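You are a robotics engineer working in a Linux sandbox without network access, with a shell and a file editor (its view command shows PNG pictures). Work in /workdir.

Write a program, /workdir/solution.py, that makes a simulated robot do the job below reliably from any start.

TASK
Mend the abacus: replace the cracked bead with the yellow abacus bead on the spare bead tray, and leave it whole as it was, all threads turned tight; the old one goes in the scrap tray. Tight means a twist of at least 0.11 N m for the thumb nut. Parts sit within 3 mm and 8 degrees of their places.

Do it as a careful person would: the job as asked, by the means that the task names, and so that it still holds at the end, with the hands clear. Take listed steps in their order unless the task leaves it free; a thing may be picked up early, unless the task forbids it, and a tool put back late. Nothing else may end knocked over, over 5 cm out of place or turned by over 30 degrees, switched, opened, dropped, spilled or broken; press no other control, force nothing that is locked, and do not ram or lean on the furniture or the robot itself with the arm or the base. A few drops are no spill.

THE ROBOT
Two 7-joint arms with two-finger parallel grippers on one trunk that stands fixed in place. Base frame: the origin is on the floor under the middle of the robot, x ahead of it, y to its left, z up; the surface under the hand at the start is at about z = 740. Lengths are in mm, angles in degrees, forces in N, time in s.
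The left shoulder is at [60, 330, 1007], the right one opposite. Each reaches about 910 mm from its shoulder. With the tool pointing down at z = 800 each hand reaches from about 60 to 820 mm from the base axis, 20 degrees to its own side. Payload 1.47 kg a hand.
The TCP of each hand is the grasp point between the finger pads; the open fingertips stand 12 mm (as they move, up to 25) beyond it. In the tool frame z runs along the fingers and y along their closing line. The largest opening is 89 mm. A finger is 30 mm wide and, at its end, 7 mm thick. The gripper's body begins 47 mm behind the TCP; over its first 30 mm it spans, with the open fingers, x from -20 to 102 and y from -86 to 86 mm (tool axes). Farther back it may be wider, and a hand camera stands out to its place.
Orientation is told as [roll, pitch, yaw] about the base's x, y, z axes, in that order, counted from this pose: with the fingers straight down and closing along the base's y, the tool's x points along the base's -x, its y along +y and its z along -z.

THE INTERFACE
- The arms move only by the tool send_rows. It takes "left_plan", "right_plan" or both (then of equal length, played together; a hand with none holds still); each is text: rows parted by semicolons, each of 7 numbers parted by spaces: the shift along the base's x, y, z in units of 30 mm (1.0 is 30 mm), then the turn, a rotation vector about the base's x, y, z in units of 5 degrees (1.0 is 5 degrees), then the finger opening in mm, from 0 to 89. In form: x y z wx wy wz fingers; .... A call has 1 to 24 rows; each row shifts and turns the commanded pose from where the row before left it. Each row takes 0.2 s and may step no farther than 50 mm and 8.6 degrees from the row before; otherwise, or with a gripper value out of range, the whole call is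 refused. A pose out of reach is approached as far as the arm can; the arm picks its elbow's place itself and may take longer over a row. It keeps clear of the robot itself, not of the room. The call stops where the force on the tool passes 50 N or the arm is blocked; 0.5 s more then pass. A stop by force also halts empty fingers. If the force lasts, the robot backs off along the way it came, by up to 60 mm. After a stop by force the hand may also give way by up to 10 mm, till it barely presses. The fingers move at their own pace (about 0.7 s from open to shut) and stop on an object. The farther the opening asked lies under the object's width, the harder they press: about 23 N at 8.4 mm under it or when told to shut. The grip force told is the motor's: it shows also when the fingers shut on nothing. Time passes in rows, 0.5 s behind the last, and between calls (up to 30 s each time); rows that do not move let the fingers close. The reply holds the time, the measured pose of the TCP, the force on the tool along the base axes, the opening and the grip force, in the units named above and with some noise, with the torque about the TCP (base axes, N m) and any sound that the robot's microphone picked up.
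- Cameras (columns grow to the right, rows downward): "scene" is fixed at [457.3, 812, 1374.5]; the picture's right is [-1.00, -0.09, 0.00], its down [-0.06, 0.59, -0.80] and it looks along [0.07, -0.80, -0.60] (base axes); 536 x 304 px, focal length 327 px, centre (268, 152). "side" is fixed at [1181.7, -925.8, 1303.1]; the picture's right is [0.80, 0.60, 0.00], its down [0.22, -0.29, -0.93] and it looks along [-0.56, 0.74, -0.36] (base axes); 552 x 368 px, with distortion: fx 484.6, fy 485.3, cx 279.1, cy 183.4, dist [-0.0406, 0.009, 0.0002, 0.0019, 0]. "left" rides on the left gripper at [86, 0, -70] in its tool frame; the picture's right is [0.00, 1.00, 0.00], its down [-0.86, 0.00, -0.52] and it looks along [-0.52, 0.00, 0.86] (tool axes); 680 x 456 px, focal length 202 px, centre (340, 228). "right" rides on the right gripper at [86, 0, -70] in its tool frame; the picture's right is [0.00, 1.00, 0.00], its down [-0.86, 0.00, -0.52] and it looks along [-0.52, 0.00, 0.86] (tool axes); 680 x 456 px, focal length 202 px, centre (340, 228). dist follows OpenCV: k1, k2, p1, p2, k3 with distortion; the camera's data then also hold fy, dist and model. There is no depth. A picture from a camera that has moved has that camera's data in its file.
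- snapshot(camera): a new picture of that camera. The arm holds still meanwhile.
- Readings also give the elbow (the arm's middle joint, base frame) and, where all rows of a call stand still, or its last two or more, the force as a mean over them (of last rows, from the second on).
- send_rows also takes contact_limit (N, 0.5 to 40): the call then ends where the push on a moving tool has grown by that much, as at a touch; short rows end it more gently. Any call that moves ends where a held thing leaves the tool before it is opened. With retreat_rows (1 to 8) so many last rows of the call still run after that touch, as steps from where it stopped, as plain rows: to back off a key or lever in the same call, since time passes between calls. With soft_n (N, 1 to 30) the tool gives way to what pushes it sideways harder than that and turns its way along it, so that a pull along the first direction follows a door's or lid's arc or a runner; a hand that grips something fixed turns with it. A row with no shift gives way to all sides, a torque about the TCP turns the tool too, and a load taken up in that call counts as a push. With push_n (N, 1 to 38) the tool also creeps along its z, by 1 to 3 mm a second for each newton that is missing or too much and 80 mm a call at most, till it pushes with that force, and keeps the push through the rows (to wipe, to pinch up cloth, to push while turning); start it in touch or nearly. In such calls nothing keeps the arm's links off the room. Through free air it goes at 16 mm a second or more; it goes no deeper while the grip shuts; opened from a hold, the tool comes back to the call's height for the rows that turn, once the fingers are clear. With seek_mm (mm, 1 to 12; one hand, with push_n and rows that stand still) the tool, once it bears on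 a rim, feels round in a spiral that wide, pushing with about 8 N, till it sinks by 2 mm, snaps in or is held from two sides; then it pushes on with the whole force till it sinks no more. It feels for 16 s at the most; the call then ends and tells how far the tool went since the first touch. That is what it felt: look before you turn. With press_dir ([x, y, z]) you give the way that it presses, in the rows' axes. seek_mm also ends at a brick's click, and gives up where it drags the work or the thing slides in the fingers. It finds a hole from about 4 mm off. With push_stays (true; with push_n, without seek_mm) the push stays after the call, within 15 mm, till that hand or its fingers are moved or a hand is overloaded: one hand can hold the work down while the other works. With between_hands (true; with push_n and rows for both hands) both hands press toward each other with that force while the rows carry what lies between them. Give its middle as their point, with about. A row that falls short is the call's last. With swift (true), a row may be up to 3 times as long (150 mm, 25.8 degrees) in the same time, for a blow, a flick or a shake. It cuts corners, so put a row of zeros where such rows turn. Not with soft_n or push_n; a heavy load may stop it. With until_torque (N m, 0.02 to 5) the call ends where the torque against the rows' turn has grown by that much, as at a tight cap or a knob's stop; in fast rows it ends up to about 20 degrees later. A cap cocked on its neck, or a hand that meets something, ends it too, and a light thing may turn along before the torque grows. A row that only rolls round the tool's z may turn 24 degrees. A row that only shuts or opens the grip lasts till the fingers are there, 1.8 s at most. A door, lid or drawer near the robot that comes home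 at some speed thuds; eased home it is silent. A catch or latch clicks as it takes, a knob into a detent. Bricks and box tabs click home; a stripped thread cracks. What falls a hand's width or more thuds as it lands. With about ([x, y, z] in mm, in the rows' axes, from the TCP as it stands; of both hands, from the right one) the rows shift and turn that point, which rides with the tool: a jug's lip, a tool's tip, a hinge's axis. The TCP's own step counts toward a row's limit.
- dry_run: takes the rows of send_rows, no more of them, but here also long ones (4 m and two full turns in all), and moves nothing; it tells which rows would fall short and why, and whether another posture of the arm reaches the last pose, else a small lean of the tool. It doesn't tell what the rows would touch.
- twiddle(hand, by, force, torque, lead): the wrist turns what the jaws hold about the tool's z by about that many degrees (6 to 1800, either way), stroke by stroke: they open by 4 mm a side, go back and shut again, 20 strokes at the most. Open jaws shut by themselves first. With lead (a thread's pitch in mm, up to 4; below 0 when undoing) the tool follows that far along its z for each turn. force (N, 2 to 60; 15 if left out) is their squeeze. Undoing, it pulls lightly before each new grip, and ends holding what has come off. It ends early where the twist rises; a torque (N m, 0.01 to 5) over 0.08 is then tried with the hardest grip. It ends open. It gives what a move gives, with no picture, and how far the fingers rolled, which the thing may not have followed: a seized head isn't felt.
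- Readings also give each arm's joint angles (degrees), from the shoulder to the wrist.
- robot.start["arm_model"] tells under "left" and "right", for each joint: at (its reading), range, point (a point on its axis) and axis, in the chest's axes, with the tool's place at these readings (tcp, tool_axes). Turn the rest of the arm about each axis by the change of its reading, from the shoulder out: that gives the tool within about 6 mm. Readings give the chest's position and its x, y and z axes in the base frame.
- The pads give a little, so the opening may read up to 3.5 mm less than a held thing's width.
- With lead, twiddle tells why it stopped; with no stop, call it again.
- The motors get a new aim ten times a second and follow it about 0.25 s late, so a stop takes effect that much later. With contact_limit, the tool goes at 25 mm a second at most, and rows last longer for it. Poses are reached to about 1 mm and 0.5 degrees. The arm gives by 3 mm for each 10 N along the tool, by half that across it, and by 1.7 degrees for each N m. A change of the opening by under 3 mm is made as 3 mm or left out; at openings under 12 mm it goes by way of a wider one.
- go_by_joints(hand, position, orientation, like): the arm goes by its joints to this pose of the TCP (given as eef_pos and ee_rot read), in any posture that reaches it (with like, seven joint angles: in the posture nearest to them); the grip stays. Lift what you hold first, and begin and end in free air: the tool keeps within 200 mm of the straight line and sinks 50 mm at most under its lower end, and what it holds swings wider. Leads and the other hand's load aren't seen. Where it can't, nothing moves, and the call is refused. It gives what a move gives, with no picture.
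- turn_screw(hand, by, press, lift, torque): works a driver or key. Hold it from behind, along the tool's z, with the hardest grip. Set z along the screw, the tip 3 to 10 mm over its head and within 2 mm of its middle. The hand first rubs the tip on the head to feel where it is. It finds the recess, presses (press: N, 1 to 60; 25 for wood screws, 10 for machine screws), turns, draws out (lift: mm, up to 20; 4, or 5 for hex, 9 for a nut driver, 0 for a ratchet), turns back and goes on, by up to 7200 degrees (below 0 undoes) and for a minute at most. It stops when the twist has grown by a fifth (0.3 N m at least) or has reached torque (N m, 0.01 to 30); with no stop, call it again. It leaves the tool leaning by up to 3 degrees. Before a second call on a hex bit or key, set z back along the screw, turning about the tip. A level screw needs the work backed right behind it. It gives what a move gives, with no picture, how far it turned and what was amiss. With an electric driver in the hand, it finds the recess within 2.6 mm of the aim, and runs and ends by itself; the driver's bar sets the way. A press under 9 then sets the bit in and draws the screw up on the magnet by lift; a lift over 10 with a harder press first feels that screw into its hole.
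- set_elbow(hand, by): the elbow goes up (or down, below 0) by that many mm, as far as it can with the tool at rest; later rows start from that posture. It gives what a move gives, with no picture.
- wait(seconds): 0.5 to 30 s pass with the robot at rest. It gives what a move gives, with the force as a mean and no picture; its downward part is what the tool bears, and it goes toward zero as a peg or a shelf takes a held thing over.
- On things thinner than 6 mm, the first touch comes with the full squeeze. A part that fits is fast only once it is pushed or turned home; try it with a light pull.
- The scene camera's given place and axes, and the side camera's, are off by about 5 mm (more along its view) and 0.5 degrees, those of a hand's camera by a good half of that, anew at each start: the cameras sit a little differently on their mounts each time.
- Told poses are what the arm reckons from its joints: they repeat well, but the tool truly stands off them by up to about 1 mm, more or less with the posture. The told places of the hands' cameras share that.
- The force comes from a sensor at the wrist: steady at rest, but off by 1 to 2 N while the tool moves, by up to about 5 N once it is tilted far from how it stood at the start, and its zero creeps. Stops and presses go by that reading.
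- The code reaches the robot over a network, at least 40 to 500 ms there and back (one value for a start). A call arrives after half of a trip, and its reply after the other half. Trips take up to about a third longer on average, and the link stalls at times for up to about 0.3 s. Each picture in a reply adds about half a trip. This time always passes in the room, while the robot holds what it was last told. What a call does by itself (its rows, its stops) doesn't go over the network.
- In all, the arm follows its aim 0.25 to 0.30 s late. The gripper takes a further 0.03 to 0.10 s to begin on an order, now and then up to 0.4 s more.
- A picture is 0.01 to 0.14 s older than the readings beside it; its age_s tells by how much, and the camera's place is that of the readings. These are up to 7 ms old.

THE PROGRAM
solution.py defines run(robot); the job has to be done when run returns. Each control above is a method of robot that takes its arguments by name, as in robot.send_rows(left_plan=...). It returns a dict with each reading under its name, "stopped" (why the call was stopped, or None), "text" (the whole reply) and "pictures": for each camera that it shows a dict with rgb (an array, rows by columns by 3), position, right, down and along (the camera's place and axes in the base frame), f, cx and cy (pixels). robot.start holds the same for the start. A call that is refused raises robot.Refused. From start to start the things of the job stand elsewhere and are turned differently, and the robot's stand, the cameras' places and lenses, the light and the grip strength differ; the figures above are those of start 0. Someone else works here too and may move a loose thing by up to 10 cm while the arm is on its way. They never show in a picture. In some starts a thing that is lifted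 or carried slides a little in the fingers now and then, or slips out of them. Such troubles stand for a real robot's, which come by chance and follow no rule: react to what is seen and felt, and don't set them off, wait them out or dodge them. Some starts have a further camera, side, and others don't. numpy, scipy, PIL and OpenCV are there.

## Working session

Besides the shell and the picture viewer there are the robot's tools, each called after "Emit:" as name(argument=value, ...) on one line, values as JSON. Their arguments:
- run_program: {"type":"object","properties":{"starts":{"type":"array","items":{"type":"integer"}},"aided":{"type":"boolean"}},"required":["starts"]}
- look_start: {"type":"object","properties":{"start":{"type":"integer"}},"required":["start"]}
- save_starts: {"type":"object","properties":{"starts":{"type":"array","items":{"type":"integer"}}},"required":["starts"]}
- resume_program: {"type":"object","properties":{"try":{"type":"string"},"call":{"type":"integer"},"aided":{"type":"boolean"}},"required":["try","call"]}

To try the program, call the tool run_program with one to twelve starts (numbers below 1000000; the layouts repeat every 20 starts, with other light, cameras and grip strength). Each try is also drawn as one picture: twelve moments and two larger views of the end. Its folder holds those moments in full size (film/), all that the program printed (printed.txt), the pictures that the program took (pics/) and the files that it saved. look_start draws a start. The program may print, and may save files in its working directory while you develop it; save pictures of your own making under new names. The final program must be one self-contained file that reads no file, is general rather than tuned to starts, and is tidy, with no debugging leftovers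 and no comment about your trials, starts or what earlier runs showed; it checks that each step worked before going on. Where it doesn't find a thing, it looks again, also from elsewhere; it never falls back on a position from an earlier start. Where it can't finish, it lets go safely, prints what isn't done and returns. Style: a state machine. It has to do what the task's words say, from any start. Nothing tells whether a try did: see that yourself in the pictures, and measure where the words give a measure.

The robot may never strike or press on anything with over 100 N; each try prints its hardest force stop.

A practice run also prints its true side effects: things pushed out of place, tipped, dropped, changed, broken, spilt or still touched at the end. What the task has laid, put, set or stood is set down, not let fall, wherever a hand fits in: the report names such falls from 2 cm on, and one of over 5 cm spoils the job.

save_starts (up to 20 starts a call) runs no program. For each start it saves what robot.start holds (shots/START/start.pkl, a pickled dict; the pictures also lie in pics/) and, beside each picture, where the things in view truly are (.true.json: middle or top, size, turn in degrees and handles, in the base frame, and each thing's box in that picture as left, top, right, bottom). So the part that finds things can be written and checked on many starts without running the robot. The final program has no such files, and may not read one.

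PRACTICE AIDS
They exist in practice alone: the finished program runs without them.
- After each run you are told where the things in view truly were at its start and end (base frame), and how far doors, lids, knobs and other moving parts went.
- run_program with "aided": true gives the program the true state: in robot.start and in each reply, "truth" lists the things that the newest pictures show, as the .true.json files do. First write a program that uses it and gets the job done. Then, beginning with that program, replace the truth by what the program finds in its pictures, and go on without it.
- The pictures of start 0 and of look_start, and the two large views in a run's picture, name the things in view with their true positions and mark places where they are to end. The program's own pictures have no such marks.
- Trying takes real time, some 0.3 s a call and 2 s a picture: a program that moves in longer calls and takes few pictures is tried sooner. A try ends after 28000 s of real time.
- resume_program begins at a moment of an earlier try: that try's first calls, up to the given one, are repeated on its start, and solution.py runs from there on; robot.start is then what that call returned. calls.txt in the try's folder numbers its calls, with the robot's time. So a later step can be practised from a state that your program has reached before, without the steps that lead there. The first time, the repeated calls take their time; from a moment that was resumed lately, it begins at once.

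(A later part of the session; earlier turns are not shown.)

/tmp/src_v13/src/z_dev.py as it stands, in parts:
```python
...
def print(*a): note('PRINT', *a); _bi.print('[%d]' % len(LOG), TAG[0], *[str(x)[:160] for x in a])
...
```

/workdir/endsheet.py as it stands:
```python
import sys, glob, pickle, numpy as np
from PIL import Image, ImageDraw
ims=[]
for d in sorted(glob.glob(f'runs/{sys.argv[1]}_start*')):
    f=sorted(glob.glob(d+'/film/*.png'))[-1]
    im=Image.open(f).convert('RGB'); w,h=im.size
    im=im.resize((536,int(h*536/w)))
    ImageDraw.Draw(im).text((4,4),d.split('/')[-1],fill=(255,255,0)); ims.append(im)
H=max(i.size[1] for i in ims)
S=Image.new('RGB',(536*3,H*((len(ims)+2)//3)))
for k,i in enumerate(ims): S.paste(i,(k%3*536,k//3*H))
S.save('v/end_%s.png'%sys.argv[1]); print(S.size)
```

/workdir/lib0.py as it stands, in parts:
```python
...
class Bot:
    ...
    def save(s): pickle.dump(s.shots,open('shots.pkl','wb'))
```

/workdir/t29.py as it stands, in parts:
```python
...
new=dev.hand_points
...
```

```bash
cd /workdir && python3 endsheet.py 042 && python3 - <<'E'
import glob,os
from PIL import Image,ImageDraw
ims=[]
for d in sorted(glob.glob('runs/042_start*')):
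    F=sorted([f for f in glob.glob(d+'/pics/*.png') if f.endswith(('left.png','right.png'))],key=lambda f:int(os.path.basename(f).split('_')[0]))
    print(d[-3:],len(F),[os.path.basename(f) for f in F[-2:]])
    for f in F[-2:]:
        im=Image.open(f).convert('RGB').crop((170,70,510,390)); ImageDraw.Draw(im).text((4,4),d[-3:]+' '+os.path.basename(f),fill=(0,255,255)); ims.append(im)
S=Image.new('RGB',(340*6,320*4))
for k,i in enumerate(ims): S.paste(i,(k%6*340,k//6*320))
S.save('v/close_042.png')
E
md5sum solution.py runs/042_start421/solution.py
```

```text
(1608, 1340)
421 110 ['565_left.png', '567_left.png']
423 117 ['615_left.png', '618_left.png']
424 101 ['558_left.png', '560_left.png']
425 101 ['548_left.png', '550_left.png']
427 101 ['552_left.png', '554_left.png']
429 105 ['567_left.png', '569_left.png']
432 110 ['575_left.png', '578_left.png']
433 120 ['613_right.png', '615_right.png']
434 101 ['552_left.png', '554_left.png']
435 111 ['578_right.png', '580_right.png']
436 101 ['562_left.png', '564_left.png']
438 113 ['590_right.png', '592_right.png']
3447480cba5667a2710538ea9ea6d693  solution.py
3447480cba5667a2710538ea9ea6d693  runs/042_start421/solution.py
```

View /workdir/v/end_042.png

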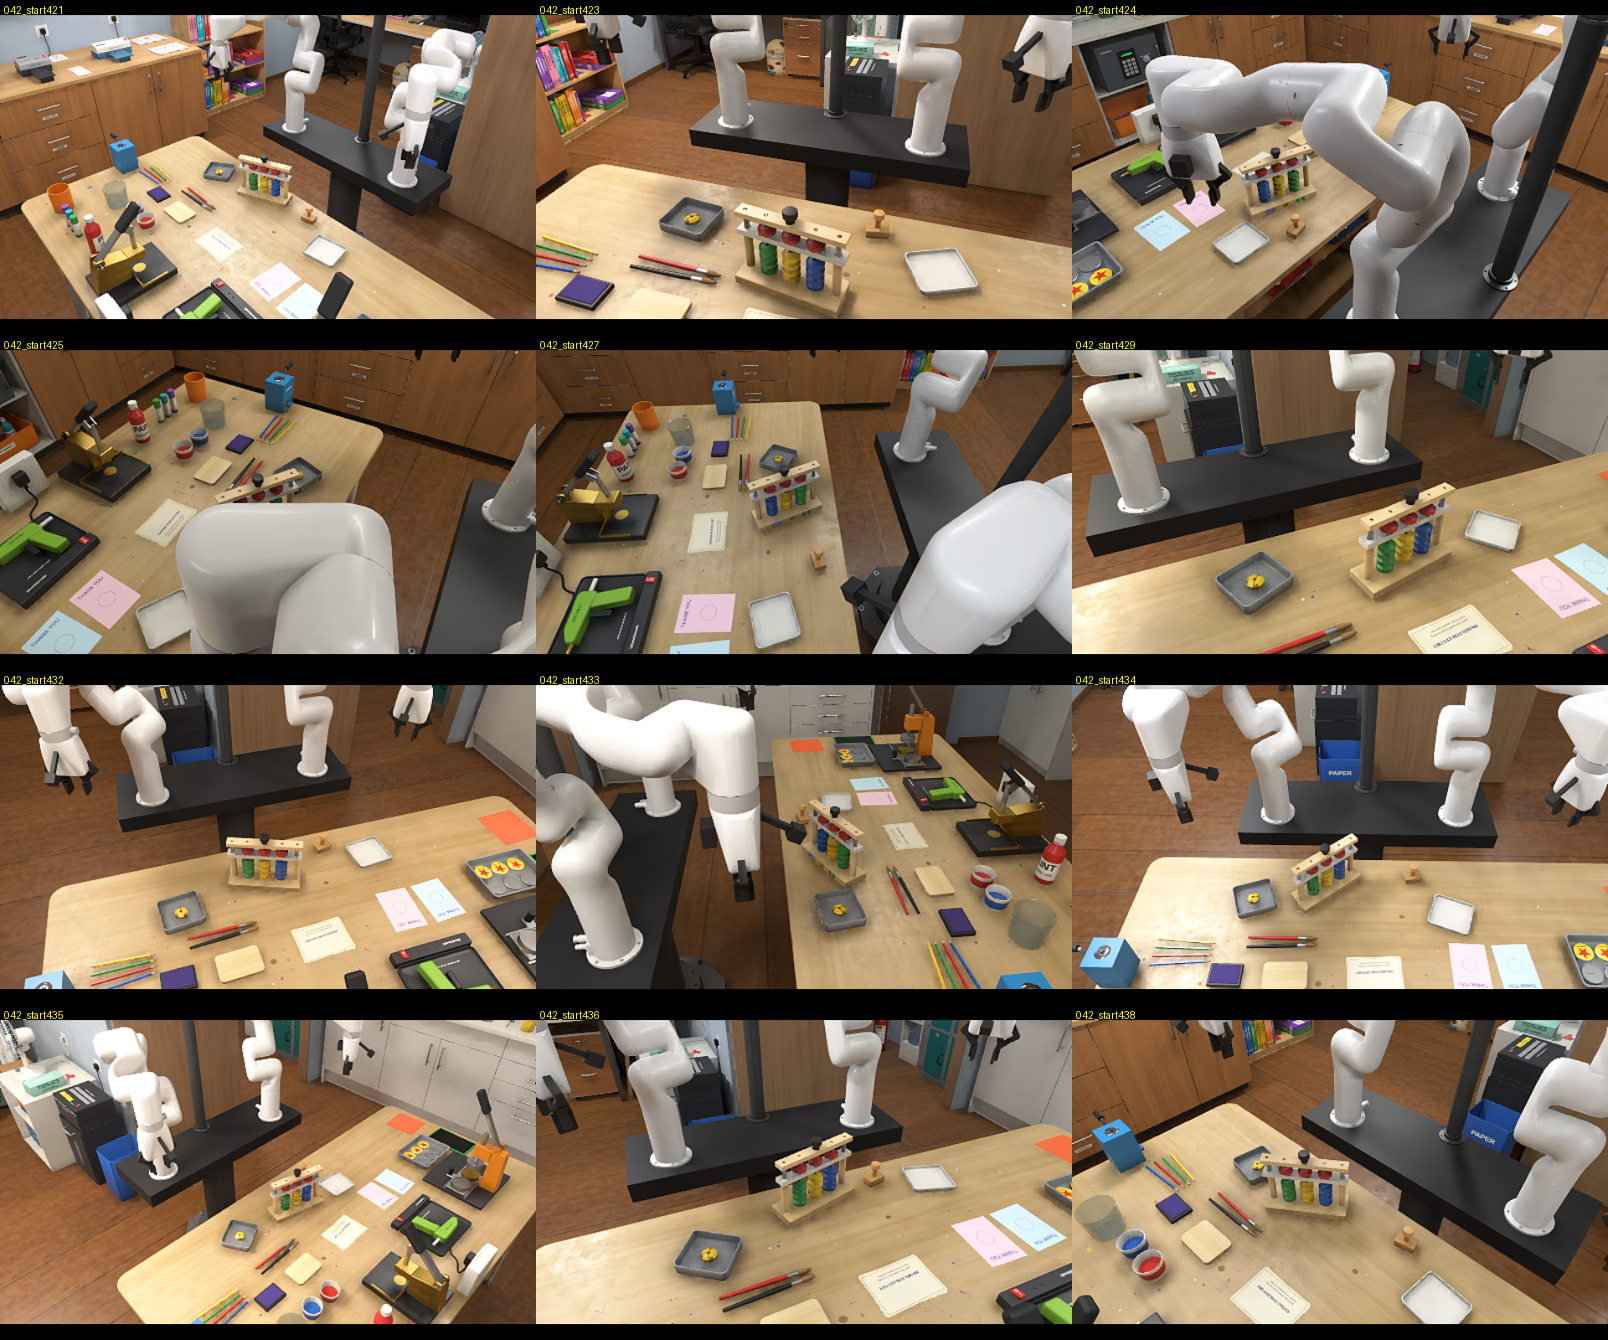

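View /workdir/v/close_042.png

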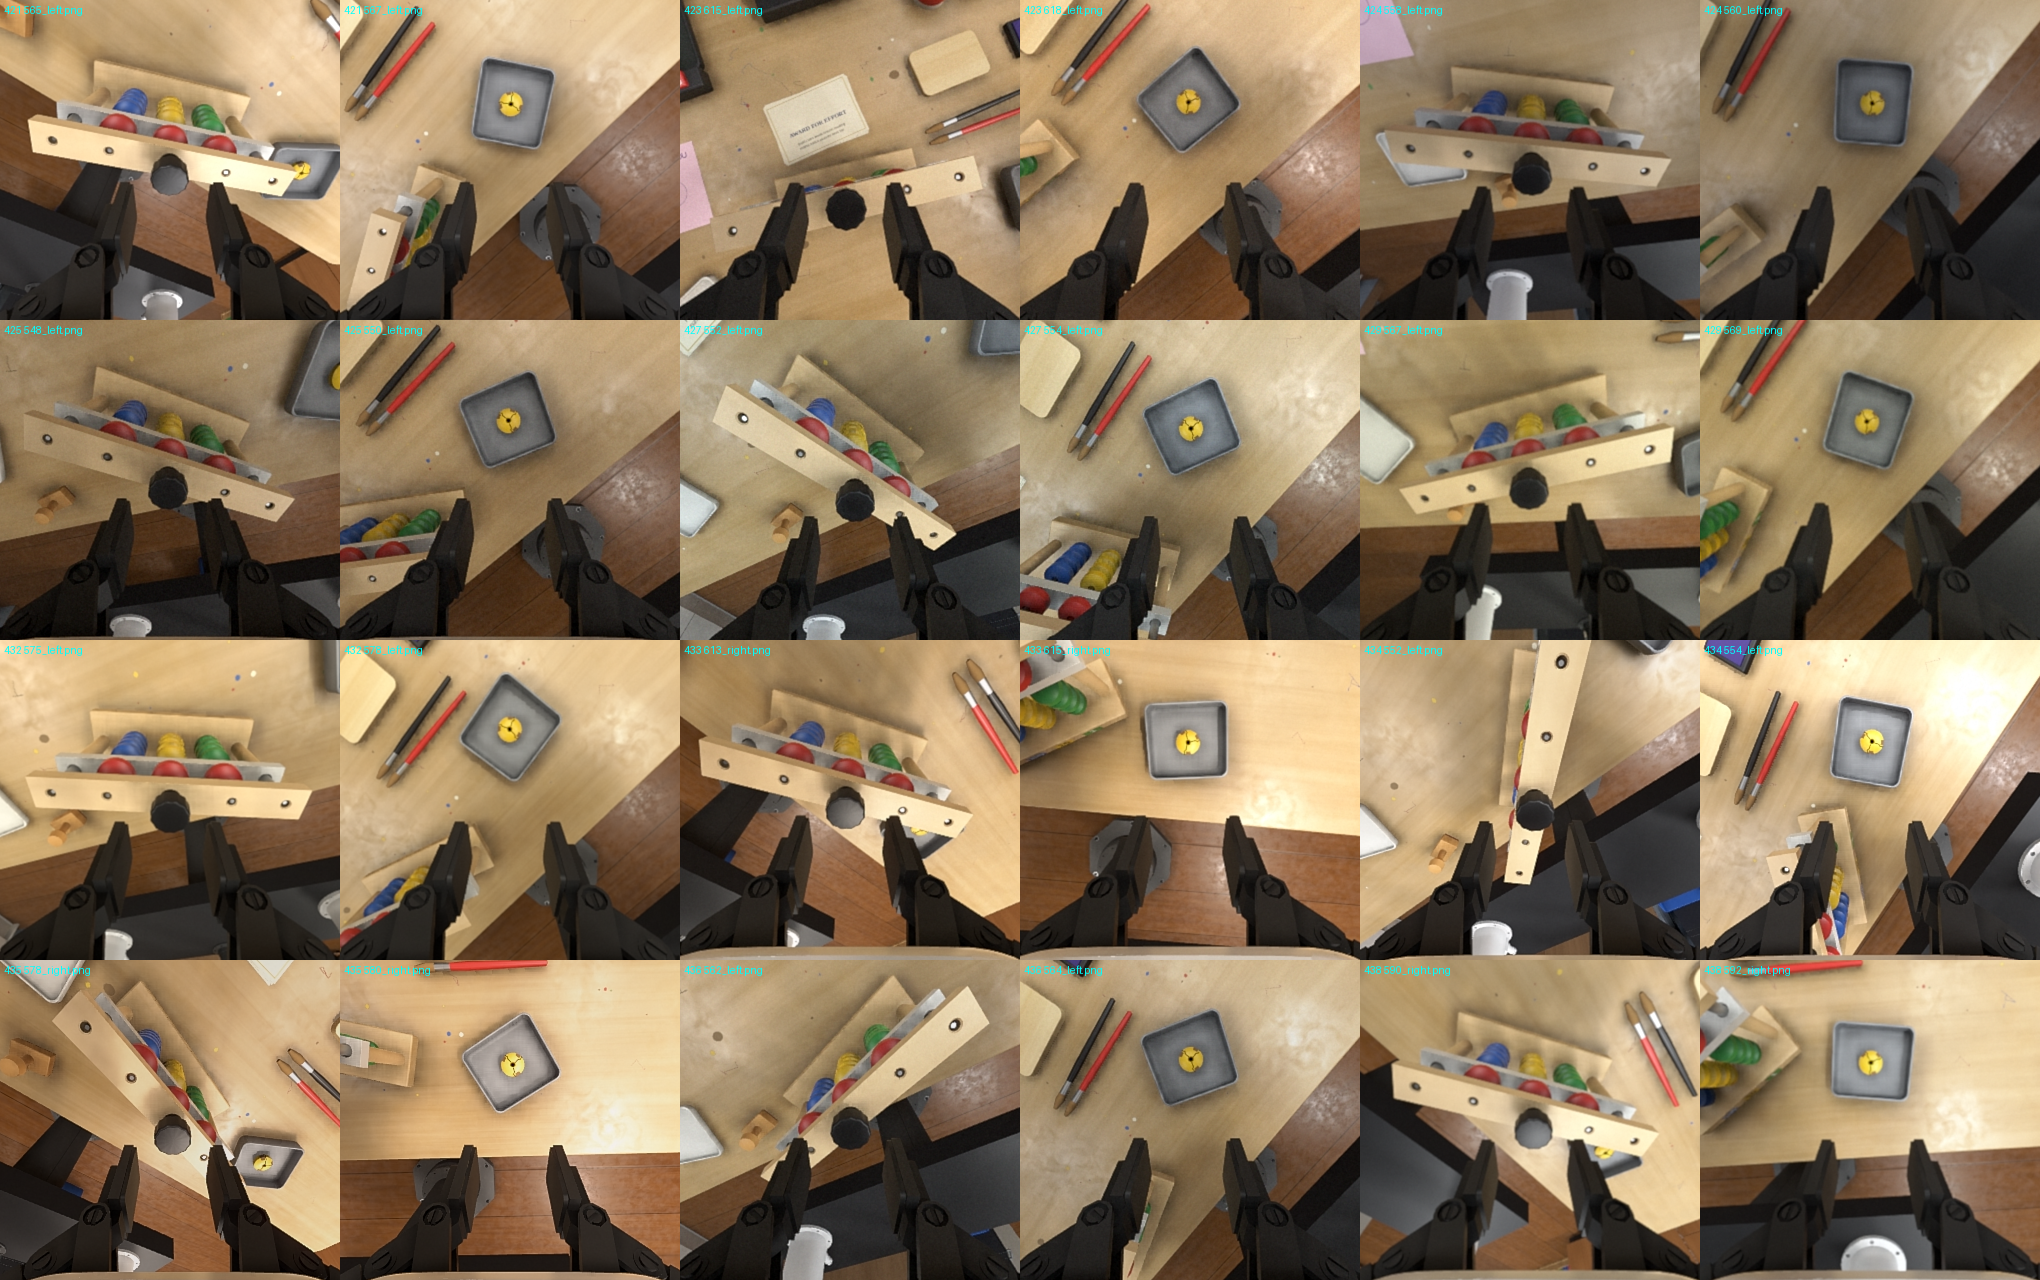

